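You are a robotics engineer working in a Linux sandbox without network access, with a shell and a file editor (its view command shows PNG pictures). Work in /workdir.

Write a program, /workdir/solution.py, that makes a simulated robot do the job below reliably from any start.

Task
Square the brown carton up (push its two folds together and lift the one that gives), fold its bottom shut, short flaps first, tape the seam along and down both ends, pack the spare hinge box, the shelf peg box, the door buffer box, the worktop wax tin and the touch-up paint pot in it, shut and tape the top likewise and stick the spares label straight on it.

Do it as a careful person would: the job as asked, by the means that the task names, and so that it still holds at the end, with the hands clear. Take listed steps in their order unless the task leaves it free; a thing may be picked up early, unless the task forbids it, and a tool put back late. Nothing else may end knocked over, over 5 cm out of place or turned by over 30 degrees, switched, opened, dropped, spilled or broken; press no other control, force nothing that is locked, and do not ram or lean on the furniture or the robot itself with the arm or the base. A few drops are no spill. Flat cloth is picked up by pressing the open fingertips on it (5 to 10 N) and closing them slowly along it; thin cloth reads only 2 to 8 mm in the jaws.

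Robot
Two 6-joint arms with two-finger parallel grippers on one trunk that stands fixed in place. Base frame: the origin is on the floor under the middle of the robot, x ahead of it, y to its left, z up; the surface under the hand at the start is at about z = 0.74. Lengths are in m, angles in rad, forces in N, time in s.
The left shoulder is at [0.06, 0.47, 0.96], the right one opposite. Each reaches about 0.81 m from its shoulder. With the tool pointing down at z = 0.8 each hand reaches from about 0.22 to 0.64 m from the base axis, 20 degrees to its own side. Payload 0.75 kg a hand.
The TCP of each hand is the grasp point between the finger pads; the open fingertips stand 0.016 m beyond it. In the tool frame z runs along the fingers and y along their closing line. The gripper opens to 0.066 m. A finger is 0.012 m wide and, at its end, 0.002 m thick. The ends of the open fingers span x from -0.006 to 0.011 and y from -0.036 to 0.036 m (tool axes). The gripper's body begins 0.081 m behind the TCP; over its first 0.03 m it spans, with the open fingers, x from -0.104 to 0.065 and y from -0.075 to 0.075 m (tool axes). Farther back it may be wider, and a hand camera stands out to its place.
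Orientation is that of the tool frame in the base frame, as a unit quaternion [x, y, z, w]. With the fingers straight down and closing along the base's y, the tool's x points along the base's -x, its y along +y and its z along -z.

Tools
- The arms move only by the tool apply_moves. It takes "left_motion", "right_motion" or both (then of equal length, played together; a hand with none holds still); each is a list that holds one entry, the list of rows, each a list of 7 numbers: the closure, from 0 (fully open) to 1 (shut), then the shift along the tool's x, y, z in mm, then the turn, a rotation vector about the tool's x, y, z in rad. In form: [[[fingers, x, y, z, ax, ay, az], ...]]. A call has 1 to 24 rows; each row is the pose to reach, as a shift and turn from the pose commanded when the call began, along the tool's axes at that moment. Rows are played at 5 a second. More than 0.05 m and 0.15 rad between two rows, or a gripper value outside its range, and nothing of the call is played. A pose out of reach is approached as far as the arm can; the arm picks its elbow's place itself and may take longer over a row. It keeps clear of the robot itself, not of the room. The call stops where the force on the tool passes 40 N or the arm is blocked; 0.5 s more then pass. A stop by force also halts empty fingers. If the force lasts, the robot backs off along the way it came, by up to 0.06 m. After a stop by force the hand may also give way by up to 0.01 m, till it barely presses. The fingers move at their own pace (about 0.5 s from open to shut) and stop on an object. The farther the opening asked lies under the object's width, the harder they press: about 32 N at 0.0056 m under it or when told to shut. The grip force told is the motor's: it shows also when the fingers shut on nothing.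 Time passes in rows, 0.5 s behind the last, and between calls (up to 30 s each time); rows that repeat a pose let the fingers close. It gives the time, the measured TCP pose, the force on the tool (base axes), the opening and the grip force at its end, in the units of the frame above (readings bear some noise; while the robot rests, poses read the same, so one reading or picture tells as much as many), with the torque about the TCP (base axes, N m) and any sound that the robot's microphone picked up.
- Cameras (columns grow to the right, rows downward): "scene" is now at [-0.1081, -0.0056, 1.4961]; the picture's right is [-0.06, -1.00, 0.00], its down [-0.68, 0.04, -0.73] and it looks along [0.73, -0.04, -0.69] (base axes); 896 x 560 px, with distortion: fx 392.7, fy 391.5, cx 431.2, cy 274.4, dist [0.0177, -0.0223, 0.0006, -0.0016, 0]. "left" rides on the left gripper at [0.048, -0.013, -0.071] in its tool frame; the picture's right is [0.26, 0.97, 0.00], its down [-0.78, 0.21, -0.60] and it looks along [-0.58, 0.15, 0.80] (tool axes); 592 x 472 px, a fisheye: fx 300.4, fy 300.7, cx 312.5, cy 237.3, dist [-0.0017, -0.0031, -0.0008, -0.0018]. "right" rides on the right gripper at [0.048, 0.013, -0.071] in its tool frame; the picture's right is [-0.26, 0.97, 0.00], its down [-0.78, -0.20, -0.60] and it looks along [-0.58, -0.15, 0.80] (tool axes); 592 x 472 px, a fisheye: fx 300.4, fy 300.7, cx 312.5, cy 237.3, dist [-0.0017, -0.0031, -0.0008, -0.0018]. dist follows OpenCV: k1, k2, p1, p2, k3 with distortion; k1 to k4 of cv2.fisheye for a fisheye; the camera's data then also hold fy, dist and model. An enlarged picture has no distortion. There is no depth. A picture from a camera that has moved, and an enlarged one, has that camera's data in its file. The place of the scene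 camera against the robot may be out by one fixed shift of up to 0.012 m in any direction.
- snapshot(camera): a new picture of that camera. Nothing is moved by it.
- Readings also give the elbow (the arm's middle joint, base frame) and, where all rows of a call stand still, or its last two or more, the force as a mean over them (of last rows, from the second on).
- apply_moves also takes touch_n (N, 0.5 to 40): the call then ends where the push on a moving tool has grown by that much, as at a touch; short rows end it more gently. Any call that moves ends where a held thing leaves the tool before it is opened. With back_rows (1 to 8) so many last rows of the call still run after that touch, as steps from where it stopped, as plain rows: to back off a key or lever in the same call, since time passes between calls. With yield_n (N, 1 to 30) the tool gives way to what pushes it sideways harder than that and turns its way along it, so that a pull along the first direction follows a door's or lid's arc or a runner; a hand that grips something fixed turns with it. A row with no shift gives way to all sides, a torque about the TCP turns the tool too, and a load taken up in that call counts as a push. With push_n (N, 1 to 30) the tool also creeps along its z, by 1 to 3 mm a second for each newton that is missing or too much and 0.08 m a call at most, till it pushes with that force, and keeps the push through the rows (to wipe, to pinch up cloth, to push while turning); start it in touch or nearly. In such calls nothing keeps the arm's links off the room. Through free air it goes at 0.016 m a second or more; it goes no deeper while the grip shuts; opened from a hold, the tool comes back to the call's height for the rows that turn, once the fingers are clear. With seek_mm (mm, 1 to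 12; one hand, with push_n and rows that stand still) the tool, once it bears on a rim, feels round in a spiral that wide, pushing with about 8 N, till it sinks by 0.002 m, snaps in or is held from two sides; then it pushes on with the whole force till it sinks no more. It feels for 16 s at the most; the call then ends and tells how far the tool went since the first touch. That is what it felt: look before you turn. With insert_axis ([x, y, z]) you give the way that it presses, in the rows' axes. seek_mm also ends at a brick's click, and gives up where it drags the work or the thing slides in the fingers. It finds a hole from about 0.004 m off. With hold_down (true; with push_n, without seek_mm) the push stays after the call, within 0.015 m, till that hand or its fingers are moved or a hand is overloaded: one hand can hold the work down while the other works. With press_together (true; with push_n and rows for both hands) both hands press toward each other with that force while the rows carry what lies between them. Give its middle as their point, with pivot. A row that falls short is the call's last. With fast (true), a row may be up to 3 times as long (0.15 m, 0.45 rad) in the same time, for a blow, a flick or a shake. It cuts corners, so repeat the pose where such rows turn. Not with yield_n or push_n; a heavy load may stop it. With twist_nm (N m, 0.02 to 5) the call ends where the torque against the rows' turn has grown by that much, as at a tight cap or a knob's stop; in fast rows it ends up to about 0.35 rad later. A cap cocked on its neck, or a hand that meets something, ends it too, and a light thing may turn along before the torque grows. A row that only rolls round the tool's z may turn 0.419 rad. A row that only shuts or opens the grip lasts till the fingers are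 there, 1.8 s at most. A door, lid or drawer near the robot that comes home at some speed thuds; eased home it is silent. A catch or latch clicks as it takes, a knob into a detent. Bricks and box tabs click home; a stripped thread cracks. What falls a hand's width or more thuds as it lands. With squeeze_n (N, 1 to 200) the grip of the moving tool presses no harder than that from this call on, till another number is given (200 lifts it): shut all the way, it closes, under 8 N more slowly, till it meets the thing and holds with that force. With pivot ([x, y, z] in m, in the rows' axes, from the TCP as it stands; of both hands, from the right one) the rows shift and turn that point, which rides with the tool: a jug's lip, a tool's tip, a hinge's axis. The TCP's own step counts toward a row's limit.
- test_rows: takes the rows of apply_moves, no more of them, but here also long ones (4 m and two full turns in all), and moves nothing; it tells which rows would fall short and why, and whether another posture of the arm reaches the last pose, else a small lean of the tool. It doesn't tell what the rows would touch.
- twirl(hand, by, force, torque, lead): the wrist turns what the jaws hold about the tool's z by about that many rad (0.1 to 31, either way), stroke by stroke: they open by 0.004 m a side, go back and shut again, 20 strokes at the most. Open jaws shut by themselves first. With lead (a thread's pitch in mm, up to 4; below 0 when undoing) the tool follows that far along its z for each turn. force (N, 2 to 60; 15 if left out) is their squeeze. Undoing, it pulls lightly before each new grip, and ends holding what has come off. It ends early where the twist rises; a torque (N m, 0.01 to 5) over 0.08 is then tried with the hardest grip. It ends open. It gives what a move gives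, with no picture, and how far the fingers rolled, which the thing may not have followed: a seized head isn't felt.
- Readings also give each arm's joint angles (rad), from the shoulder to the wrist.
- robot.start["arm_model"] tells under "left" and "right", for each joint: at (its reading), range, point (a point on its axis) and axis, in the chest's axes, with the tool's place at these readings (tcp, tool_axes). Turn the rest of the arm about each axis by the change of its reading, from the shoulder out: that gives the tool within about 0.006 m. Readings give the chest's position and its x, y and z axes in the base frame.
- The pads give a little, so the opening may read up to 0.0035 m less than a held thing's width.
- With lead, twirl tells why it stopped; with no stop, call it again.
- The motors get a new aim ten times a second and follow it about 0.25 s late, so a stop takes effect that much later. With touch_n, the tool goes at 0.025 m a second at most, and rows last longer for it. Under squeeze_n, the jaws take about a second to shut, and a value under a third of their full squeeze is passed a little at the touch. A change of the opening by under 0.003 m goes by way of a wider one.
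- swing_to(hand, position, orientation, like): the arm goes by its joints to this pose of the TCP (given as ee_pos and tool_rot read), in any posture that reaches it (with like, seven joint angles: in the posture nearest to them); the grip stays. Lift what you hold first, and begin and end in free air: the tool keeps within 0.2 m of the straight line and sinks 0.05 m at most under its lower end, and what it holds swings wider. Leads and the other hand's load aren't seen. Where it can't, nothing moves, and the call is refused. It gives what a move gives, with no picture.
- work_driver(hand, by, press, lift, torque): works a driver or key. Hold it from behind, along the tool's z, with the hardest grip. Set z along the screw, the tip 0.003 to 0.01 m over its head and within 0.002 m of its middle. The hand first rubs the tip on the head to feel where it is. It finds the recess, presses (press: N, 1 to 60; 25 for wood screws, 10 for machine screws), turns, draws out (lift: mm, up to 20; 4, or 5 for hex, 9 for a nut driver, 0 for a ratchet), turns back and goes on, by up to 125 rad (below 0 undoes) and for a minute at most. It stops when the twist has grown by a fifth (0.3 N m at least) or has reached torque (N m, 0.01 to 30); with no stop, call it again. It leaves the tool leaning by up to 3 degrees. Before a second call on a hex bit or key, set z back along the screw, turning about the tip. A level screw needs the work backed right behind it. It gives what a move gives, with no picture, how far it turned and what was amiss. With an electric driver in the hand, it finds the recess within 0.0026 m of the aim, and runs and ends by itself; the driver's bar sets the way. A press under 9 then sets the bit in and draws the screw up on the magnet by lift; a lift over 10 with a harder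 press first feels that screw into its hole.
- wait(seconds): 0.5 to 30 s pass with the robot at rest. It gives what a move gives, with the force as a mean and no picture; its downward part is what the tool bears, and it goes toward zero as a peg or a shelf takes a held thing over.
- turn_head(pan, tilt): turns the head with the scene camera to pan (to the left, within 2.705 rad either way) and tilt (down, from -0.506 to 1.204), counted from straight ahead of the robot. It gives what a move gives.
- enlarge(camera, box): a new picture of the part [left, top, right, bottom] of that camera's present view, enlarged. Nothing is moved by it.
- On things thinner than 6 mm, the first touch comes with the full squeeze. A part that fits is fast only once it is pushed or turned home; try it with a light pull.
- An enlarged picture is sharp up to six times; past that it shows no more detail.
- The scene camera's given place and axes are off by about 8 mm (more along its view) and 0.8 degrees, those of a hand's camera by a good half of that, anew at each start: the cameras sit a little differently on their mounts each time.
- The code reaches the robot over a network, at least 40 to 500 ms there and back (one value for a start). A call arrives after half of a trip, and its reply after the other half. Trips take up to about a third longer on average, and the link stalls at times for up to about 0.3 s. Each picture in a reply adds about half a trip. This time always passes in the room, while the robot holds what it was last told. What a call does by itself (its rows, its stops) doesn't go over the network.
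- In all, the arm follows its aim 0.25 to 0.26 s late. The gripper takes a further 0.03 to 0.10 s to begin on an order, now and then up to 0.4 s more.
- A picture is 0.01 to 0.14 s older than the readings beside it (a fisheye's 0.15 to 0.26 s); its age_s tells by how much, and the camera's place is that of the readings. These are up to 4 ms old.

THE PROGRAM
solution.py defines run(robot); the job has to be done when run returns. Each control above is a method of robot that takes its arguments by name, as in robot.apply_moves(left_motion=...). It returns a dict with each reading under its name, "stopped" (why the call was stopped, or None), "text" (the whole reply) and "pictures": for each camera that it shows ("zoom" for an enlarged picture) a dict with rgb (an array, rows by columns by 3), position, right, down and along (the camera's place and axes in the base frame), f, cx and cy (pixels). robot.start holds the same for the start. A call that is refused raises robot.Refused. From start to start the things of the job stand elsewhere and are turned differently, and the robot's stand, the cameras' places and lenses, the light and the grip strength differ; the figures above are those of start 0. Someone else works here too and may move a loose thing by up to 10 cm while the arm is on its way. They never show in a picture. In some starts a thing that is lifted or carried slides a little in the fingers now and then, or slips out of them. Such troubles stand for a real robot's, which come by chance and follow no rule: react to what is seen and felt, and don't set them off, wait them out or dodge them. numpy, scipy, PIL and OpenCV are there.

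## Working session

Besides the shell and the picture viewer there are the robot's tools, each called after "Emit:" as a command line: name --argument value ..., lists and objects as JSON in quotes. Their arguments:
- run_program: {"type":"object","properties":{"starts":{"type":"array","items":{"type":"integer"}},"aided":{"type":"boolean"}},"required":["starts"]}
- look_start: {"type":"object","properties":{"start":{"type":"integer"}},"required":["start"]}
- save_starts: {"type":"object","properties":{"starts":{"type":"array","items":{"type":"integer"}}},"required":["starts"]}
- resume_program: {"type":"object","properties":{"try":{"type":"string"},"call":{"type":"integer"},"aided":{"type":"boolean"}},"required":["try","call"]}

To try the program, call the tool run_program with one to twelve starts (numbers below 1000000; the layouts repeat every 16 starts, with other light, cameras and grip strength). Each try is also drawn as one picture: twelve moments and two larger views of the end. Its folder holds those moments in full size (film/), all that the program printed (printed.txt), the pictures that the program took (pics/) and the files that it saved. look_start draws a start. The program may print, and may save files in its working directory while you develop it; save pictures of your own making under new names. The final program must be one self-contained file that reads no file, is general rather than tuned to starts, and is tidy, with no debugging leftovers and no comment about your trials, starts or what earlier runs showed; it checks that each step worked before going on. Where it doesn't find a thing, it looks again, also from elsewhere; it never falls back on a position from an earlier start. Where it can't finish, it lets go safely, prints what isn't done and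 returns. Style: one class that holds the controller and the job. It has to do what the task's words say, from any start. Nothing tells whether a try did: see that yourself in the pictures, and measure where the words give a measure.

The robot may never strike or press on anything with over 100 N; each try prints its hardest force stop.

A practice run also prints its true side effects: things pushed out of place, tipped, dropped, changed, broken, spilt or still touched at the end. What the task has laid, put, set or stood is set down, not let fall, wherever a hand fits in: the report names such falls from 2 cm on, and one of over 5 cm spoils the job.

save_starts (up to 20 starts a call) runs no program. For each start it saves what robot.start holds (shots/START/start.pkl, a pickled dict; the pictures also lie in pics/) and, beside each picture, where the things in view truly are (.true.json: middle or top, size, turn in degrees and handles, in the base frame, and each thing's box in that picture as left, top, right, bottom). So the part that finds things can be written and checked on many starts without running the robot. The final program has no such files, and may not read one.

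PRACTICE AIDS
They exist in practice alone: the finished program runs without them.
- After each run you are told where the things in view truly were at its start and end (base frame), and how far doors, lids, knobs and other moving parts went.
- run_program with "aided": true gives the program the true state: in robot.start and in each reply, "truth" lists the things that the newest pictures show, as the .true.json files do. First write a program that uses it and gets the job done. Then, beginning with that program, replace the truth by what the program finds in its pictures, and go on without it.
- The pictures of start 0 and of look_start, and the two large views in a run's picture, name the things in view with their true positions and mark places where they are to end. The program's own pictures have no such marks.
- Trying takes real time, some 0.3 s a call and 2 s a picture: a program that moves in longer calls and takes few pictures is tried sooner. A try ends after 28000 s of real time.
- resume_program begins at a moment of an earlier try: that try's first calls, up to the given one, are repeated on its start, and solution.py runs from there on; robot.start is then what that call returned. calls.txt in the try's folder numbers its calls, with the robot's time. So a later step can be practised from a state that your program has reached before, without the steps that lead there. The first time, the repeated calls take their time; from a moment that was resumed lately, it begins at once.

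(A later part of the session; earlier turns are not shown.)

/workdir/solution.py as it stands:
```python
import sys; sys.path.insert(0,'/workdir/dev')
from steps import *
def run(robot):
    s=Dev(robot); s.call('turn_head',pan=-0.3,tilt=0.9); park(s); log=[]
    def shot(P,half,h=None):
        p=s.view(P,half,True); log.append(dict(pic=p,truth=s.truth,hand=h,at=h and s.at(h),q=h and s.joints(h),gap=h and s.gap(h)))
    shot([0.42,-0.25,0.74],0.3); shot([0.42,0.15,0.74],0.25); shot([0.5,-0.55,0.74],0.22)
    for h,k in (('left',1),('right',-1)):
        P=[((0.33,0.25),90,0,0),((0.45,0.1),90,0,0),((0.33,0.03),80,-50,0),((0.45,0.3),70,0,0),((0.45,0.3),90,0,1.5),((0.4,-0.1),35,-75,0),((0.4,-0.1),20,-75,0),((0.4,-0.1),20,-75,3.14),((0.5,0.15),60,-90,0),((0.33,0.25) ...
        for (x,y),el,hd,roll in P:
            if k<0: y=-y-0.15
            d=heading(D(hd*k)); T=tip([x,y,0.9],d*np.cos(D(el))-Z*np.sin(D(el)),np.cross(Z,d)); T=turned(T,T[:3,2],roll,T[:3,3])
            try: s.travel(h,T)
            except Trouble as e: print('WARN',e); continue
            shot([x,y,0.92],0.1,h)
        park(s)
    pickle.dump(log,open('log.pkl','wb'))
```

```bash
cd /workdir; cat dev/dev.py dev/steps.py dev/vis.py dev/cal0.py dev/tips.py dev/tips2.py dev/dry.py dev/mont.py dev/build.py
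```

```text
"""development wrapper round job.Packer: state per call, truth, debug pictures"""
import sys,os,glob,pickle,json,time; sys.path.insert(0,'/workdir/dev')
import build
from job import *
import job
np.set_printoptions(precision=4,suppress=True,linewidth=170)
from base import project as proj0
D=np.radians
class Dev(Packer):
    SKIP=('robot','now','n')
    def __init__(s,robot,resume=None):
        s.n=0; s.truth={}; s.st={}
        Packer.__init__(s,robot); s.settruth(robot.start)
        if resume and robot.start['clock']>0:
            s.n=resume[1]; st={}
            with open(glob.glob(f'/workdir/runs/{resume[0]}*/state.pkl')[0],'rb') as fh:
                while True:
                    try: k,v=pickle.load(fh); st[k]=v
                    except Exception: break
            for k in sorted(st):
                if k<s.n:
                    with open('state.pkl','ab') as g: pickle.dump((k,st[k]),g)
            s.__dict__.update(pickle.loads(st[s.n]))
    def settruth(s,r):
        if isinstance(r.get('truth'),list):
            s.truth={t['name']:t for t in r['truth']}; s.st.setdefault('seen',{}).update(s.truth)
    def save(s):
        with open('state.pkl','ab') as f: pickle.dump((s.n,pickle.dumps({k:v for k,v in s.__dict__.items() if k not in s.SKIP})),f)
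    def call(s,name,**kw):
        s.n+=1; r=Packer.call(s,name,**kw)
        if name in('snapshot','enlarge'): s.settruth(r)
        s.save(); return r
    def mark(s,tag): s.save(); print(f'== {tag} [{s.n}]')
    def show(s,tag='',hands=HANDS):
        o=f'[{s.n}] {tag}'
        for h in ([hands] if isinstance(hands,str) else hands):
            o+=f' | {h[0]} {s.at(h)[:3,3].round(3)} e{(s.lag(h)*1000).round(1)} {np.degrees(np.linalg.norm(turn_between(s.at(h),s.aim[h]))):.1f}d F{np.round(s.now[h+"_ft_force"])} g{s.gap(h)*1000:.1f}'
        for l in s.now['text'].split('\n'):
            if not l.startswith(('clock','left_','right_','chest','head pan','left joints','right joints','stops so')) and 'f, cx and cy' not in l: o+=' // '+l
        print(o)
    def view(s,P,half=0.3,quiet=False):
        pic=s.st.get('scenepic')
        if pic is None: pic=s.st['scenepic']={k:v for k,v in s.call('snapshot',camera='scene')['pictures']['scene'].items() if k!='rgb'}
        uv=proj0(pic,P)[0]; w=half*pic['f']/np.linalg.norm(np.array(P)-pic['position']); h=w*0.75
        z=s.call('enlarge',camera='scene',box=[int(v) for v in (max(uv[0]-w,0),max(uv[1]-h,0),min(uv[0]+w,896),min(uv[1]+h,560))])
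        if not quiet: s.tsum()
        return z['pictures']['zoom']
    def tsum(s):
        T=s.truth; g=lambda n:T.get("brown carton "+n,{}).get("now"); c=T.get("brown carton")
        f=lambda e:" ".join(k[0].upper()+str(g(k+" "+e+" flap")) for k in ("left","right","front","back") if g(k+" "+e+" flap") is not None)
        print(f"   T[{s.n}] wall",s.wall(),"| bot",f("bottom"),"| top",f("top"),"|","" if not c else (c["centre"],c["yaw"],c["tilt"]))
    def wall(s):
        g=lambda n:s.truth.get("brown carton "+n,{}).get("now")
        return g("left wall") or g("right wall") or (g("back wall") and round(180-g("back wall"),1))
    def true_things(s):
        for n,t in s.st['seen'].items():
            if 'size' in t and 'centre' in t and not n.startswith('brown') and n!='spares label':
                s.things[n]=(flat(t['centre'],D(t['yaw'])),np.array(t['size'])/2)
    def lying(s):
        t=s.truth['brown carton']; a=heading(D(t['yaw'])); return np.array([*t['centre'][:2],0.74]),a,np.cross(Z,a)
    def choose(s,hand,paths,closure=None,without=(),**kw):
        try: return Packer.choose(s,hand,paths,closure,without,**kw)
        except Trouble:
            names=['table']+[n for n in s.things if n not in without]+['other']
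            for p in paths[:8]:
                room,tr=best_track(hand,p)
                c=None if tr is None else s.clearances(hand,tr,closure,without).min(axis=0)
                print('# room',round(room,2),None if tr is None else (len(tr),{n:round(float(v),3) for n,v in zip(names,c) if v<0.01}))
            raise
from dev import *
def park(s):
    s.things['wall']=(pose([0.9,0,1.0]),np.array([0.1,1,0.5]))
    s.travel('left',tool([0.3,0.45,1.08],-Z,Y)); s.travel('right',tool([0.28,-0.62,1.08],-Z,Y))
    s.call('snapshot',camera='scene'); s.true_things()
def flatbox(s,C,a,h=0.013): s.things['carton']=(flat(C+0.085*a+h/2*Z,np.arctan2(a[1],a[0])),np.array([0.205,0.135,h/2]))
def crack(s,C,a,b,top=40):
    flatbox(s,C,a); tl=D(30); tr=D(58)
    L=tip(C-0.008*a-0.15*b,-Z*np.cos(tl)+b*np.sin(tl),-a); R=tip(C+0.305*a-0.075*b,-Z*np.cos(tr)-a*np.sin(tr),Z,0.034)
    s.grip(1,'left'); s.travel('right',[shift(R,0.05*Z),R]); s.travel('left',[shift(L,0.04*Z),L])
    s.move({'left':shift(L,0.004*Z),'right':shift(R,0.0005*Z)},step=0.01)
    s.by('left',-0.012*Z,step=0.005); L=shift(L,Z*(s.at('left')[2,3]+0.0005-L[2,3])); s.go('left',L,step=0.005)
    s.by('right',-0.035*a,step=0.004); s.by('left',0.026*b,step=0.004); s.by('left',-0.018*Z,step=0.004)
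    R=s.aim['right']
    s.go('right',[shift(R,0.155*((np.cos(t)-1)*a+(np.sin(t)-0.035)*Z)) for t in D(np.linspace(2,top,5)[1:])],step=0.015)
def foldhand(O,a,ph,hmin=0.13):
    w=np.array([0.24+0.17*np.cos(ph),0.17*np.sin(ph)]); d=np.linalg.norm(w); h=max(w[1],hmin) if ph<np.pi/2 else w[1]
    el=np.arcsin(h/d)-np.arctan2(w[1],w[0])+ph/2; z=-a*np.cos(el)-Z*np.sin(el)
    return tip(O+a*np.sqrt(d*d-h*h)+(h+0.004)*Z+z*min(0.075,0.028/np.tan(ph/2)),z,Z)
def kframe(p,a,h): return pose(p,np.column_stack([a,h,np.cross(a,h)]))
def standup(s,C,a,b,ph,goal,a1):
    e=np.array([np.cos(ph),0,np.sin(ph)]); K0=along(kframe(C+0.002*Z,a,b),0.085*e); K2=kframe([*goal,0.74+0.135],a1,-Z)
    s.things['carton']=(K0,np.array([0.12+0.085*e[0],0.135,0.087*e[2]]))
    path=[shift(K0,0.03*Z)]+[between(K0,K2,t) for t in np.linspace(0,1,7)[1:]]
    for T,z in zip(path[1:],(0.90,0.92,0.925,0.925,0.92,0.895)): T[2,3]=z
    path.append(K2); c=[]
    for p in (35,40,45,50):
      for sg in (1,-1):
        g=tool([0.12,-0.108,0],np.cos(D(p))*Y-np.sin(D(p))*e,sg*np.cross(Y,e))
        P=[along(K0@g,[0,0,-0.06]),K0@g]+[K@g for K in path]; c.append(P+[along(P[-1],[0,0,-0.05])])
    P=c[s.choose('right',c,0.4,('carton',))]
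    s.grip(0.3,'right'); s.travel('right',P); s.go('right',P[1],step=0.015); s.grip(1,'right'); s.show('grip','right')
    s.go('right',P[2:-2]); s.go('right',P[-2],step=0.005); s.grip(0.3,'right'); s.go('right',P[-1],step=0.015)
    s.things['carton']=(K2,np.array([0.12+0.085*e[0],0.135,0.087*e[2]]))
def tube(s,base=0.74):
    """corners FL,FR,BR,BL of the standing tube from truth"""
    t=s.st['seen']['brown carton']; a=heading(D(t['yaw'])); up=s.st.get('up',-1); n=np.cross(a,up*Z); ph=D(s.wall() or s.st.get('ph',90)); s.st['ph']=np.degrees(ph)
    e=np.cos(ph)*a+np.sin(ph)*n; F=np.array([*t['centre'][:2],0]); c=np.array([F-0.12*a,F+0.12*a,F+0.12*a+0.17*e,F-0.12*a+0.17*e])
    return c,a,e
def flap_pt(Hn,m,ang,r,off=0.0):
    return Hn+r*(np.sin(ang)*m+np.cos(ang)*Z)+off*(-np.cos(ang)*m+np.sin(ang)*Z)
def tubethings(s,c,a,e,zh=0.925):
    s.things.pop('carton',None); n=unit(e-a*(a@e))
    for k,(p,q) in dict(F=(0,1),B=(3,2)).items():
        s.things['flap'+k]=(flat((c[p]+c[q])/2+(0.74+zh+0.084)/2*Z,np.arctan2(a[1],a[0])),np.array([0.12,0.002,(zh+0.084-0.74)/2]))
def shortpath(s,Hf,w,m,fwd,zh,top=100,d0=0.03):
    """Hf: hinge end at the held side, w: along the hinge, m: inward"""
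    out=[]
    for sg in (1,-1):
      for el0 in (75,65,55):
        P=[]
        for t,off in [(0,0.035)]+[(t,0.006) for t in range(0,top+1,10)]:
            k=np.clip((t-30)/40,0,1); el=D(el0+(88-el0)*np.clip(t/90,0,1)); d=d0+(0.085-d0)*k
            P.append(tip(flap_pt(Hf+d*w+zh*Z,m,D(t),0.062,off*np.cos(D(min(t,90)))),fwd*np.cos(el)-Z*np.sin(el),sg*w))
        out.append([shift(P[0],0.05*Z)]+P)
    return out[s.choose('right',out,1,near=0.01)]
def ang(s,n): return s.st['seen']['brown carton '+n]['now']
def wedgepath(Hn,m,top,w):
    P=[]
    for t in list(range(0,top+1,10)):
        el=D(np.interp(t,[0,20,70],[30,32,88])); z=-m*np.cos(el)-Z*np.sin(el); dn=m*np.sin(el)-Z*np.cos(el)
        p=flap_pt(Hn,m,D(t),0.081)+0.025*z-0.013*dn if el+D(t)<np.pi/2 else flap_pt(Hn,m,D(t),0.06,0.004)
        P.append(tip(p,z,w))
    return [shift(P[0],0.04*Z)]+P
def farcrease(Hn,m,e,tilt=30,side=33):
    """poses by the place of the inner fingertip"""
    z=unit(-Z-np.tan(D(tilt))*m-np.tan(D(side))*e); T=tool([0,0,0],z,m)
    if T[:3,0]@e<0: T=tool([0,0,0],z,-m)
    y=T[:3,1]*np.sign(T[:3,1]@m)
    return lambda x,h,g=0.066: shift(T,Hn+x*m+h*Z-0.016*z-y*g/2)
ROLLER=np.array([0.142,-0.0505,0.0]); GRIP=tool([-0.078,-0.017,-0.004],[np.cos(D(27)),0,-np.sin(D(27))],Y)
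GUN=np.array([[0.02,0,-0.004,0.03],[0.036,0.01,0,0.058],[0.142,-0.051,0.012,0.017],[0.142,-0.051,-0.012,0.017],[0.1,-0.03,0,0.03],[-0.14,-0.017,0,0.02]])
def gunat(P,pitch,fwd):
    u=np.cos(pitch)*fwd-np.sin(pitch)*Z; v=np.sin(pitch)*fwd+np.cos(pitch)*Z
    return along(pose(P,np.column_stack([u,v,np.cross(u,v)])),-ROLLER)@GRIP
def takegun(s,G):
    T=G@GRIP; s.grip(0,'right'); s.things.pop('blue tape gun',None); s.travel('right',[shift(T,0.1*Z),T])
    s.go('right',shift(T,0.04*Z)); s.go('right',T,step=0.01); s.grip(1,'right')
    s.load['right']=(4.5,np.c_[put(inverse(GRIP),GUN[:,:3]),GUN[:,3]]); s.nose['right']=put(inverse(GRIP),ROLLER); s.by('right',0.2*Z,step=0.02)
def roller(s): return put(s.at('right'),s.nose['right'])
def holdpose(p,f,el): return tip(p,f*np.cos(D(el))-Z*np.sin(D(el)),np.cross(Z,f))
def geo(s,top=0.931):
    c,a,e=tube(s); n=np.cross(a,-Z); O=c.mean(axis=0)+top*Z; f=-a
    s.things['carton']=(flat(O-0.095*Z,np.arctan2(f[1],f[0])),np.array([0.12,0.085,0.095])); return O,f,n
def rshow(s,tag,O,f):
    d=(roller(s)-O)*1000; n=np.cross(f,Z); F=np.array(s.now['right_ft_force'])
    print(f'[{s.n}] {tag} roller {d@f:.0f} {d@n:.0f} {d[2]:.0f} F {F@f:.0f} {F@n:.0f} {F[2]:.0f}', s.now['text'].split('\n')[-1][:150] if 'sound' in s.now['text'] or 'heard' in s.now['text'] else '')
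HANDLE=np.array([-0.0943,-0.0168,-0.004])
def guntruth(s,guess=None):
    t=s.truth.get('blue tape gun')
    if t is None: return None
    G0=guess if guess is not None else s.at('right')@inverse(GRIP); c=np.array(t['centre']); h=np.array(t['handles'][0])
    def res(x):
        R=Rotation.from_rotvec(x).as_matrix()@G0[:3,:3]
        return np.r_[(R@HANDLE-(h-c))/0.0005,wrap(np.arctan2(R[1,0],R[0,0])-D(t['yaw']))/0.008*np.hypot(R[0,0],R[1,0]),(np.arccos(np.clip(R[2,2],-1,1))-D(t['tilt']))/0.008]
    r=least_squares(res,np.zeros(3)); G=pose(c,Rotation.from_rotvec(r.x).as_matrix()@G0[:3,:3]); s.st['gunfit']=r.cost
    return G
def gunpose(P,pitch,fwd): return gunat(P,pitch,fwd)@inverse(GRIP)
def fixgun(s):
    if type(s.robot).__name__=='Mock' and 'held' in s.st: return
    G=guntruth(s); s.st['held']=inverse(s.aim['right'])@G; s.nose['right']=put(s.st['held'],ROLLER)
def tshow(s,tag,half=0.16,V=None):
    c,a,e=tube(s); O=c.mean(axis=0)+s.st.get('top',0.931)*Z
    s.view(O+0.04*Z if V is None else V,half,True); G=guntruth(s); c,a,e=tube(s); O=c.mean(axis=0)+s.st.get('top',0.931)*Z; f=-a*np.sign(-a[0]); n=np.cross(f,Z)
    d=(put(G,ROLLER)-O)*1000; F=np.array(s.now['right_ft_force']); w=G[:3,2]; u=G[:3,0]; g=lambda n:s.truth.get("brown carton "+n,{}).get("now"); e='bottom' if s.st.get('up',-1)<0 else 'top'
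    print(f'[{s.n}] {tag} roller {d@f:.0f} {d@n:.0f} {d[2]:.0f} pitch {np.degrees(np.arctan2(-u[2],u@f)):.0f} w {np.degrees(w@f):.0f} {np.degrees(w[2]):.0f} F {F@f:.0f} {F@n:.0f} {F[2]:.0f} g{s.gap("right")*1000:.1f} | O {O[:2].round(3)} {np.degrees(np.arctan2(f[1],f[0])):.0f} F{g("front "+e+" flap")} B{g("back "+e+" flap")}',[k for k in s.truth if 'tape' in k and 'gun' not in k])
def sounds(s): 
    l=[l for l in s.now['text'].split('\n') if not l.startswith(('clock','left_','right_','chest','head pan','left joints','right joints','stops so')) and 'f, cx and cy' not in l]
    if l: print('   //',l)
EYE={'left':(np.array([0.048,-0.013,-0.071]),unit([-0.58,0.15,0.80])),'right':(np.array([0.048,0.013,-0.071]),unit([-0.58,-0.15,0.80]))}
def handlook(s,hand,target,places,half=0.1,off=(0,0,0)):
    c=[]
    for p in places:
        v=unit(target-p); R0=Rotation.align_vectors([v],[unit(EYE[hand][1]+np.array(off))])[0]
        for r in range(0,360,20):
            R=(Rotation.from_rotvec(v*D(r))*R0).as_matrix(); c.append([pose(p-R@EYE[hand][0],R)])
    s.travel(hand,c[s.choose(hand,c)])
    pic=s.call('snapshot',camera=hand)['pictures'][hand]; uv=proj0(pic,target)[0]; w=half*pic['f']/np.linalg.norm(target-pic['position']); h=w*0.8
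    return s.call('enlarge',camera=hand,box=[int(v) for v in (max(uv[0]-w,0),max(uv[1]-h,0),min(uv[0]+w,592),min(uv[1]+h,472))])
def putgun(s,G):
    T=G@GRIP; s.travel('right',[shift(T,0.08*Z),T]); s.go('right',shift(T,0.015*Z),step=0.015); s.go('right',T,step=0.004)
    del s.load['right']; s.nose['right']=TIP*Z; s.go('right',T); s.grip(0,'right'); s.by('right',0.1*Z)
def flippaths(C0,f0,C1,f1,sense,hand,roll,el=14,lift=0.935):
    """C: place of the pinch's middle at the start and the end"""
    k=1 if hand=='left' else -1; P=[]
    def at(C,f,t,el,out):
        n=np.cross(f,Z); T=tip(C-k*(0.087+out)*n,k*n,roll*f); p=C-k*(0.087+out)*n
        T=turned(T,n,sense*t,p); y=T[:3,1]; y=y*np.sign(np.cross(y,k*n)[2]+1e-9)
        return turned(T,y,-D(el),p)
    P=[at(C0,f0,0,el,0.03),at(C0,f0,0,el,0)]
    for t in np.linspace(0,1,9):
        C=C0*(1-t)+C1*t; C[2]=lift; f=unit(f0*(1-t)+f1*t); P.append(at(C,f,np.pi*t,el*np.cos(np.pi*t)**2,0))
    return P+[at(C1+0.012*Z,f1,np.pi,el,0),at(C1,f1,np.pi,el,0),at(C1,f1,np.pi,el,0.03)]
from dev import *
def mkview(p,E=np.eye(4),table=None,foc=0):
    t=tones(p['rgb'])
    if table is None:
        m=(t[...,0]>0.08)&(t[...,0]<0.35)&(t[...,1]<-0.2)&(t[...,1]>-0.5); table=np.median(t[m],axis=0)
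    v=SimpleNamespace(eye=E@pose(p['position'],np.array([p['right'],p['down'],p['along']]).T),f=p['f']*(1+foc),centre=np.array([p['cx'],p['cy']]),rgb=p['rgb'],tones=t-table,fields={},table=table)
    v.hidden=cv2.dilate(cv2.morphologyEx(coloured(v,'dark').astype(np.uint8),cv2.MORPH_OPEN,np.ones((9,9))),np.ones((9,9)))>0
    return v
def draw(v,lines,im=None,col=(0,255,255),pts=False):
    im=v.rgb.copy() if im is None else im
    for l in project(v,lines):
        if pts: cv2.circle(im,tuple((l*16).astype(int)),24,col,-1,cv2.LINE_AA,4)
        else: cv2.line(im,tuple((l[0]*16).astype(int)),tuple(((l[0]+0.6*(l[1]-l[0]))*16).astype(int)),col,1,cv2.LINE_AA,4)
    return im
def sheet(ims,cols,w=None):
    if w: ims=[cv2.resize(i,(w,int(i.shape[0]*w/i.shape[1])),interpolation=cv2.INTER_AREA) for i in ims]
    h=max(i.shape[0] for i in ims); w=max(i.shape[1] for i in ims); W=np.zeros((h*((len(ims)+cols-1)//cols),w*cols,3),np.uint8)
    for k,i in enumerate(ims): W[k//cols*h:k//cols*h+i.shape[0],k%cols*w:k%cols*w+i.shape[1]]=i
    cv2.imwrite('/workdir/tmp/m.png',W[...,::-1])
def Eof(x,about=np.array([0.45,-0.1,0.8])):
    R=Rotation.from_rotvec(x[3:6]).as_matrix(); return pose(about+x[:3]-R@about,R)
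def solidof(n):
    c,size,rnd=GOODS[n]; return drum(size[0],size[2]) if rnd else block(size)
from vis import *
from layouts import truth
FL=flat_carton()
def moved(P,xs,about):
    R=Rotation.from_rotvec(xs[:,3:]).as_matrix(); return np.einsum('nij,...j->n...i',R,P-about)+about+xs[:,None,None,:3]
def flatfit(v):
    x,sc=fit_edges(v,lambda xs:laid(FL[::2],xs),[0.43,-0.2,D(-90)],[0.16,0.2,D(45)],30000); K=flat([*x[:2],0],x[2]); P=put(K,FL); mid=P.mean(axis=(0,1))
    y,sc2=fit_edges(v,lambda xs:moved(P,xs,mid),np.zeros(6),[0.03,0.03,0.04,0.05,0.05,0.02]); Q=moved(P,y[None],mid)[0]
    return x,sc,y,sc2,Q
def truecam(pics,T,foc=False,verbose=False):
    obs=[]; v0=mkview(pics[0]); x0,sc,y,sc2,Q=flatfit(v0); print('flat',x0,sc,y*1000,sc2); cu=project(v0,Q[::6,0])
    for p in pics:
        v=mkview(p); H,W=v.rgb.shape[:2]
        for n in list(GOODS)+['spares label']:
            if n not in T: continue
            t=T[n]; P=put(flat(t['centre'],D(t['yaw'])),solidof(n) if n in GOODS else block([0.076,0.114,0])); uv=project(v,P); sc=pixels_per_metre(v,P[0])
            for b in blobs(coloured(v,GOODS[n][0] if n in GOODS else 'white'),0.005*sc,(0.02*sc)**2):
                if np.abs(extent(b)-extent(uv)).max()<0.04*sc and b.min()>1 and (b.max(0)<[W-2,H-2]).all() and np.abs((extent(b)+np.roll(extent(b),24))-(extent(uv)+np.roll(extent(uv),24))).max()<0.007*sc: obs.append((v,P,extent(b)+0.5,sc,n))
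    def res(x):
        o=[]; mk=lambda v:SimpleNamespace(eye=Eof(x)@v.eye,f=v.f*(1+x[6]),centre=v.centre)
        for v,P,e,sc,n in obs:
            d=(extent(project(mk(v),P))-e)/sc*1000; o+=list((d-d.mean())*0.3)
        d=(project(mk(v0),laid(FL[::6,0],x[None,7:])[0])-cu).ravel()*1.5
        return np.r_[o,d,x[:3]/0.02,x[3:6]/0.02,x[6]/(0.02 if foc else 1e-5)]
    r=least_squares(res,np.r_[np.zeros(7),x0],loss='soft_l1',f_scale=0.7,x_scale=0.01)
    if verbose: print(len(obs),r.x[:7]*1000,r.x[7:9],np.degrees(r.x[9]),round(r.cost,1),T.get('brown carton',{}).get('centre'))
    return r.x
if __name__=='__main__':
    ims=[]
    for d in sys.argv[1:]:
        log=pickle.load(open(f'/workdir/runs/{d}/log.pkl','rb')); T={}
        for e in log: T.update(e['truth'])
        x=truecam([e['pic'] for e in log],T,verbose=True); truecam([e['pic'] for e in log],T,True,True); np.save(f'/workdir/runs/{d}/cam.npy',x)
        for e in log[3:]:
            v=mkview(e['pic'],Eof(x)); g=e['gap']/2
            L=np.array([[[-0.006,k*g,TIP],[0.006,k*g,TIP]] for k in(1,-1)]+[[[0,k*g,TIP],[0,k*g,-0.06]] for k in(1,-1)]); im=draw(v,dashes(put(e['at'],L),0.003)); c=project(v,put(e['at'],[0,0,0])).astype(int)
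            ims.append(cv2.getRectSubPix(im,(400,400),(float(c[0]),float(c[1]))))
    sheet(ims,10,190)
from vis import *
from scipy.optimize import minimize
def finger(sh,g,k):
    a0,b0,a1,b1,t1,c1,d1=sh
    return np.array([(x,k*(g+t),TIP) for x in(a0,b0) for t in (0,0.002)]+[(a1,k*g,-0.03),(b1,k*g,-0.03),(c1,k*(g+t1),-0.03),(d1,k*(g+t1),-0.03)])
def match(v,dark,T,P,R=0.022):
    uv=project(v,put(T,P)); c=uv[:4].mean(0); sc=pixels_per_metre(v,T[:3,3]); L=np.linalg.norm(uv[4:].mean(0)-c); r=int(min(0.02*sc,0.6*L)); S=int(R*sc)
    o=np.floor(c)-r; t=np.zeros((2*r+1,2*r+1),np.uint8); cv2.fillConvexPoly(t,cv2.convexHull(((uv-o)*16).astype(np.int32)),255,cv2.LINE_AA,4)
    yy,xx=np.mgrid[-r:r+1,-r:r+1]; w=((xx**2+yy**2<=r*r)&(cv2.dilate(t,np.ones((21,21),np.uint8))>0)).astype(np.float32); t=t.astype(np.float32)/255
    im=cv2.getRectSubPix(dark,(2*r+1+2*S,)*2,tuple(map(float,np.floor(c))))
    e=(cv2.matchTemplate(im,w*(1-2*t),cv2.TM_CCORR)+(w*t).sum())/(w*t).sum(); i=np.unravel_index(e.argmin(),e.shape)
    return c+np.array(i[::-1])-S,e.min(),c
def darkness(v): return np.clip((-v.tones[...,2]-0.35)/0.4,0,1).astype(np.float32)*(v.tones[...,0]>-0.45)*(v.tones[...,0]<0.2)
SH=np.array([-0.002,0.007,-0.015,0.011,0.022,-0.020,0.015])
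if __name__=='__main__':
    data=[]
    for d in ('068_start3','068_start6'):
        log=pickle.load(open(f'/workdir/runs/{d}/log.pkl','rb')); x=np.load(f'/workdir/runs/{d}/cam.npy')
        for e in log[3:]:
            v=mkview(e['pic'],Eof(x)); dk=darkness(v)
            for k in (1,-1):
                m=match(v,dk,e['at'],finger(SH,e['gap']/2,k))
                if m[1]<0.35: data.append((v,dk,shift(e['at'],v.eye[:3,:2]@(m[0]-m[2])/pixels_per_metre(v,e['at'][:3,3])),e['gap']/2,k))
    print(len(data))
    f=lambda s: np.mean([min(match(v,dk,T,finger(s/1000,g,k),0.004)[1],0.3) for v,dk,T,g,k in data])
    r=minimize(f,SH*1000,method='Nelder-Mead',options=dict(maxfev=350,initial_simplex=np.vstack([SH*1000,SH*1000+3*np.eye(7)]))); print(f(SH*1000),r.fun,r.x)
from tips import *
for d in ('068_start3','068_start6'):
    log=pickle.load(open(f'/workdir/runs/{d}/log.pkl','rb')); x0=np.load(f'/workdir/runs/{d}/cam.npy'); obs=[]
    for i,e in enumerate(log[3:]):
        v=mkview(e['pic'],Eof(x0)); dk=darkness(v); o=f'{i:2d} {e["hand"][0]} q {e["q"].round(2)} fk {(1000*(forward(e["hand"],e["q"])-e["at"])[:3,3]).round(1)}'
        for k in (1,-1):
            m=match(v,dk,e['at'],finger(SH,e['gap']/2,k)); sc=pixels_per_metre(v,e['at'][:3,3])
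            o+=f' | {((m[0]-m[2])/sc*1000).round(1)} {m[1]:.2f}'
            if m[1]<0.2: obs.append((mkview(e['pic']),e['hand'],e['q'],e['at'],np.array([0.0025,k*(e['gap']/2+0.001),TIP]),m[0],sc,i))
        if d.endswith('6'): print(o)
    def res(x,pr):
        o=[]
        for v,h,q,T,p,uv,sc,i in obs:
            u=SimpleNamespace(eye=Eof(x0[:6]+x[:6])@v.eye,f=v.f,centre=v.centre); dq=x[6:12] if h=='left' else x[12:18]
            T2=forward(h,q+dq)@inverse(forward(h,q))@T; o+=list((project(u,put(T2,p))-uv)/sc*1000)
        return np.r_[o,x/pr]
    for name,pr in (('none',np.full(18,1e-6)),('cam',np.r_[np.full(6,0.02),np.full(12,1e-6)]),('joints',np.r_[np.full(6,1e-6),np.full(12,0.04)]),('both',np.r_[np.full(6,0.01),np.full(12,0.04)])):
        r=least_squares(res,np.zeros(18),args=(pr,),x_scale=pr,loss='soft_l1'); e=r.fun[:-18]; print(name,'rms',np.sqrt((e**2).mean()).round(2),'max',np.abs(e).max().round(1),(r.x[:6]*1000).round(1),np.degrees(r.x[6:]).round(1))
    print({o[7]:e[2*j:2*j+2].round(0).tolist() for j,o in enumerate(obs)})
"""kinematic mock: python3 dev/dry.py START [r]"""
import sys,runpy,io,contextlib,traceback; sys.path.insert(0,'/workdir/dev')
from dev import *
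import dev
from layouts import truth
class Mock:
    class Refused(Exception): pass
    def __init__(s,n,resume):
        s.start=pickle.load(open(f'/workdir/shots/{n%16}/start.pkl','rb')); s.start['truth']=list(truth(n%16).values()); s.pics=s.start['pictures']; s.r=dict(s.start)
        if resume: s.start['clock']=1
    def reply(s,**kw):
        c=s.ctl; r=dict(s.r,stopped=None,text='',truth=list(c.truth.values()),**kw)
        for h in HANDS:
            T=c.aim[h]; q=c.q[h]*([-1,1,1,-1,1,-1] if h=='left' else 1)
            r[h+'_ee_pos']=T[:3,3].tolist(); r[h+'_tool_rot']=Rotation.from_matrix(T[:3,:3]).as_quat().tolist(); r[h+'_joint angles']=np.insert(q,2,0).tolist()
            r[h+'_finger_gap']=0.066*(1-c.closure[h])
        return r
    def apply_moves(s,**kw):
        for h in HANDS:
            P=np.eye(4)
            for r in kw.get(h+'_motion',[[]])[0]:
                T=pose(np.array(r[1:4])/1000,Rotation.from_rotvec(r[4:]).as_matrix())
                if steps(P,T,0.05,0.15)>1: print('ROW TOO LONG',h,s.ctl.n)
                P=T
        return s.reply()
    def snapshot(s,camera): return s.reply(pictures={camera:s.pics[camera]})
    def enlarge(s,camera,box): return s.reply(pictures={'zoom':s.pics[camera]})
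    def wait(s,**kw): return s.reply()
    def turn_head(s,**kw): return s.reply()
os.makedirs('/workdir/tmp/dry',exist_ok=True); os.chdir('/workdir/tmp/dry'); open('state.pkl','wb').close()
m=Mock(int(sys.argv[1]),len(sys.argv)>2); init=Dev.__init__
def hook(s,robot,*a,**k):
    m.ctl=s; init(s,robot,*a,**k); s.now=m.reply()
Dev.__init__=hook
o=io.StringIO(); t0=time.time()
try:
    with contextlib.redirect_stdout(o): runpy.run_path('/workdir/solution.py')['run'](m)
    print('dry ok',m.ctl.n,round(time.time()-t0,1),'s')
except Exception:
    print(o.getvalue()[-300:]); print('\n'.join(l for l in traceback.format_exc().split('\n') if '^^' not in l and '~~' not in l)[-800:])
print('\n'.join([l for l in o.getvalue().split('\n') if l.startswith(('WARN','ROW','#'))][:25]))
import sys,glob,re
from PIL import Image, ImageDraw
# mont.py run pattern(s) [cols] [width]
run=sorted(glob.glob(f'/workdir/runs/{sys.argv[1]}*'))[-1] if sys.argv[1]!='last' else sorted(glob.glob('/workdir/runs/*'),key=lambda d:int(d.split('/')[-1].split('_')[0]))[-1]
sel=sys.argv[2]; cols=int(sys.argv[3]) if len(sys.argv)>3 else 3; w=int(sys.argv[4]) if len(sys.argv)>4 else 560
fs=sorted(glob.glob(run+'/pics/*.png'),key=lambda f:int(f.split('/')[-1].split('_')[0]))
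if sel=='film': fs=sorted(glob.glob(run+'/film/*.png'))
elif sel=='all': fs=[f for f in fs if not f.split('/')[-1].startswith('000')]
elif sel in('zoom','scene','left','right'): fs=[f for f in fs if sel in f.split('/')[-1] and not f.split('/')[-1].startswith('000')]
elif sel.startswith('-'): fs=fs[int(sel):]
else:
    want=set()
    for a in sel.split(','):
        if '-' in a: x,y=a.split('-'); want|=set(range(int(x),int(y)+1))
        else: want.add(int(a))
    fs=[f for f in fs if int(f.split('/')[-1].split('_')[0]) in want]
ims=[Image.open(f).convert('RGB') for f in fs]; ims=[i.resize((w,int(i.height*w/i.width)),Image.LANCZOS) for i in ims]
h=max(i.height for i in ims); W=Image.new('RGB',(w*min(cols,len(ims)),h*((len(ims)+cols-1)//cols)))
for k,(i,f) in enumerate(zip(ims,fs)):
    ImageDraw.Draw(i).text((3,3),f.split('/')[-1][:-4],fill=(255,255,0),stroke_width=1,stroke_fill=(0,0,0)); W.paste(i,((k%cols)*w,(k//cols)*h))
W.save('/workdir/tmp/m.png'); print(run,len(ims),W.size)
"""joins src/*.py into dev/job.py"""
import glob
s=''.join(open(f).read() for f in sorted(glob.glob('/workdir/src/*.py')))
open('/workdir/dev/job.py','w').write(s.rstrip()+'\n')
```

```bash
cd /workdir; ls runs | tr '\n' ' '; for r in 043 044 045 046 047 048; do echo "=== $r"; cat runs/${r}_start13/solution.py; done
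```

```text
002_start0 003_start0 004_start3 005_start3 006_start3 007_start3 008_start13 009_start13 010_start13 011_start13 012_start13 013_start13 014_start13 015_start13 016_start13 017_start13 018_start13 019_start13 020_start13 021_start13 022_start13 023_start13 024_start13 025_start13 026_start13 027_start0 028_start0 029_start0 030_start0 031_start0 032_start0 033_start0 034_start13 035_start13 036_start13 037_start13 038_start13 039_start13 040_start13 041_start13 042_start13 043_start13 044_start13 045_start13 046_start13 047_start13 048_start13 049_start13 050_start13 051_start13 052_start13 053_start13 054_start13 055_start13 056_start13 057_start13 058_start13 059_start13 060_start13 061_start13 062_start13 063_start13 064_start13 065_start13 066_start13 067_start13 068_start3 068_start6 === 043
import sys; sys.path.insert(0,'/workdir/dev')
from steps import *
def ang(s,n): return s.st['seen']['brown carton '+n]['now']
def run(robot):
    s=Dev(robot,('042',130)); V=[0.45,-0.2,0.9]; s.view(V,0.25,True)
    L=s.aim['left']; s.go('left',along(shift(L,0.03*Z),[0,0,-0.03]),step=0.005); s.view(V,0.25)
    c,a,e=tube(s); n=np.cross(a,-Z); tubethings(s,c,a,e); L=tool((c[0]+c[1])/2+1.003*Z-0.065*a+0.006*n,n*np.cos(D(30))-Z*np.sin(D(30)),-a)
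    s.travel('left',[shift(L,0.04*Z),L]); s.go('left',L,step=0.005); s.show('hold','left'); s.view(V,0.25); s.mark('moved')
    for top,hold in ((90,0),(90,10),(90,30),(90,0),(120,0),(120,20)):
        c,a,e=tube(s); m=-unit(a-e*(a@e)); Hn=(c[1]+c[2])/2+0.925*Z; w=np.cross(Z,m); w*=np.sign(w@s.aim['right'][:3,1])
        t0=ang(s,'right bottom flap')
        P=[tip(flap_pt(Hn,m,D(t),0.062,0.004),-Z+0.1*m,w) for t in np.linspace(t0-12,top,6)]
        s.go('right',[shift(P[0],0.02*Z),P[0]]); s.go('right',P[1:],step=0.015); s.show('','right')
        if hold: s.call('wait',seconds=hold); s.show('','right')
        s.view(V,0.25,True); a1=ang(s,'right bottom flap'); s.go('right',P[::-1]+[shift(P[0],0.03*Z)]); s.view(V,0.25,True); a2=ang(s,'right bottom flap')
        s.call('wait',seconds=8); s.view(V,0.25,True); print('##',top,hold,a1,'->',a2,ang(s,'right bottom flap'),'wall',s.wall())
=== 044
import sys; sys.path.insert(0,'/workdir/dev')
from steps import *
def run(robot):
    s=Dev(robot,('043',182)); V=[0.45,-0.2,0.9]; s.view(V,0.25)
    c,a,e=tube(s); tubethings(s,c,a,e); m=unit(a-e*(a@e)); Hn=(c[0]+c[3])/2+0.925*Z
    P=wedgepath(Hn,m,100,np.cross(Z,-m))
    s.travel('right',P); s.go('right',P[1],step=0.01); s.show('touch','right')
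    for k in (5,8,len(P)):
        s.go('right',P[k-3:k] if k<9 else P[8:],step=0.012); s.show(f'k{k}','right'); s.view(V,0.25)
    s.mark('far down')
    s.go('right',P[:2:-1]+[shift(P[3],0.04*Z)]); s.by('left',0.05*Z); s.view(V,0.25); s.mark('shorts')
    c,a,e=tube(s); n=np.cross(a,-Z); HF=(c[0]+c[1])/2+0.929*Z; HB=(c[2]+c[3])/2+0.929*Z
    def LP(Hn,m,el0,el1,f): return [tip(flap_pt(Hn,m,D(t),0.062,off),f*np.cos(D(el))-Z*np.sin(D(el)),np.cross(Z,f)) for t,off,el in [(0,0.035,el0)]+[(t,0.004,el0+(el1-el0)*t/90) for t in range(0,91,10)]]
    L=LP(HF,n,32,38,n); R=LP(HB,-n,45,55,unit(-n-0.6*a)); s.grip(1,'left')
    s.travel('left',L); s.travel('right',R); s.mark('long ready')
    for k in (2,4,6,8):
        s.move({'left':L[k-1:k+1],'right':R[k-1:k+1]},step=0.008); s.show(f'k{k}'); s.view(V,0.25)
=== 045
import sys; sys.path.insert(0,'/workdir/dev')
from steps import *
def run(robot):
    s=Dev(robot,('044',194)); V=[0.45,-0.2,0.9]; s.view(V,0.25)
    c,a,e=tube(s); tubethings(s,c,a,e); m=-unit(a-e*(a@e)); Hn=c[1]+0.045*e+0.925*Z
    z=-Z*np.cos(D(25))-e*np.sin(D(25))
    def T(x,dz,g):
        o=tip(Hn+(x-g/2)*m+dz*Z,z,m)
        return o if o[:3,0]@e>0 else tip(Hn+(x-g/2)*m+dz*Z,z,-m)
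    P=[T(0.05,0.06,0.066),T(0.055,0.0,0.066),T(0.055,-0.025,0.066)]
    s.grip(0,'right'); s.travel('right',P); s.go('right',P[1:],step=0.008); s.show('in','right'); s.view(V,0.25)
    for g in (0.045,0.03,0.022,0.016):
        s.closure['right']=1-g/0.066; s.go('right',T(g-0.003,-0.025,g),step=0.003,rest=2); s.show(f'g{g}','right'); s.view(V,0.25)
    s.call('wait',seconds=10); s.view(V,0.25)
    s.grip(0.5,'right'); s.by('right',0.1*Z); s.view(V,0.25); s.mark('creased')
=== 046
import sys; sys.path.insert(0,'/workdir/dev')
from steps import *
def run(robot):
    s=Dev(robot,('045',203)); V=[0.45,-0.2,0.9]
    c,a,e=tube(s); m=-unit(a-e*(a@e))
    s.closure['right']=1-0.014/0.066
    try: s.by('right',-0.008*m,step=0.003,rest=2)
    except Slip: print('slip'); s.grip(s.closure['right'],'right')
    s.show('crease','right'); s.call('wait',seconds=10); s.view(V,0.25)
    s.grip(0.5,'right'); s.by('right',0.1*Z); s.view(V,0.25); s.mark('creased')
    s.travel('left',along(s.aim['left'],[0,0,-0.1]))
    c,a,e=tube(s); tubethings(s,c,a,e); m=unit(a-e*(a@e)); n=np.cross(a,-Z); Hn=c[0]+0.04*e+0.925*Z
    T=farcrease(Hn,m,e); P=[T(0.04,0.09),T(0.04,0.05),T(0.045,0),T(0.04,-0.028)]
    s.grip(0,'right'); print('# gaps',s.clearances('right',best_track('right',P)[1]).min(axis=0)[-3:])
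    s.travel('right',P); s.go('right',P[1:],step=0.008); s.show('in','right'); s.view(V,0.25); s.mark('in')
    for g,x in ((0.045,0.028),(0.03,0.018),(0.024,0.012)):
        s.closure['right']=1-g/0.066
        try: s.go('right',T(x,-0.028,g),step=0.003,rest=2)
        except Slip: print('slip'); s.go('right',T(x,-0.028,g),step=0.003,rest=2)
        s.show(f'g{g}','right'); s.view(V,0.25)
    s.call('wait',seconds=10); s.view(V,0.25)
    s.grip(0.3,'right'); s.go('right',T(0.04,0.09)); s.view(V,0.25); s.mark('far creased')
=== 047
import sys; sys.path.insert(0,'/workdir/dev')
from steps import *
def run(robot):
    s=Dev(robot,('046',228)); V=[0.45,-0.2,0.9]; s.view(V,0.25)
    c,a,e=tube(s); tubethings(s,c,a,e); n=np.cross(a,-Z); HF=(c[0]+c[1])/2+0.929*Z; HB=(c[2]+c[3])/2+0.929*Z
    def LP(Hn,m,el0,el1,f): return [tip(flap_pt(Hn,m,D(t),0.062,off),f*np.cos(D(el))-Z*np.sin(D(el)),np.cross(Z,f)) for t,off,el in [(0,0.035,el0)]+[(t,0.002,el0+(el1-el0)*t/90) for t in range(0,101,10)]]
    L=LP(HF,n,32,38,n); R=LP(HB,-n,45,55,unit(-n-0.6*a)); s.grip(1,'left','right')
    s.travel('left',L); s.travel('right',R); s.mark('long ready')
    for k0,k in ((1,4),(4,7),(7,10),(10,12)):
        s.move({'left':L[k0:k],'right':R[k0:k]},step=0.008); s.show(f'k{k}'); s.view(V,0.25)
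    s.mark('long down')
=== 048
import sys; sys.path.insert(0,'/workdir/dev')
from steps import *
def geo(s):
    c,a,e=tube(s); n=np.cross(a,-Z); O=c.mean(axis=0)+0.931*Z; f=-a
    s.things['carton']=(flat(O-0.095*Z,np.arctan2(f[1],f[0])),np.array([0.12,0.085,0.095])); return O,f,n
def run(robot):
    s=Dev(robot,('047',240)); V=[0.43,-0.17,0.9]
    for k in ('flapF','flapB'): s.things.pop(k)
    s.by('right',0.007*Z); d=np.array([-0.05,0.005,0])
    s.move({h:shift(s.aim[h],d) for h in HANDS},step=0.008); s.view(V,0.25); O,f,n=geo(s); print('#',O)
    s.by('left',0.09*Z-0.02*n); s.grip(0,'left'); s.view(V,0.25); O,f,n=geo(s)
    L=holdpose(O-0.062*f+0.006*n+0.008*Z,heading(D(-79)),30); P=[shift(L,0.07*Z-0.01*n),L]
    s.by('right',0.03*f,step=0.008)
    s.travel('left',P); s.go('left',L,step=0.008,push=-11*Z); s.show('hold'); s.view(V,0.25)
    s.by('right',0.08*Z); s.view(V,0.25); s.show('held','left'); s.mark('held')
    G=flat([0.546,-0.595,0.769],D(-8)); takegun(s,G); s.show('gun','right'); s.mark('gun')
```

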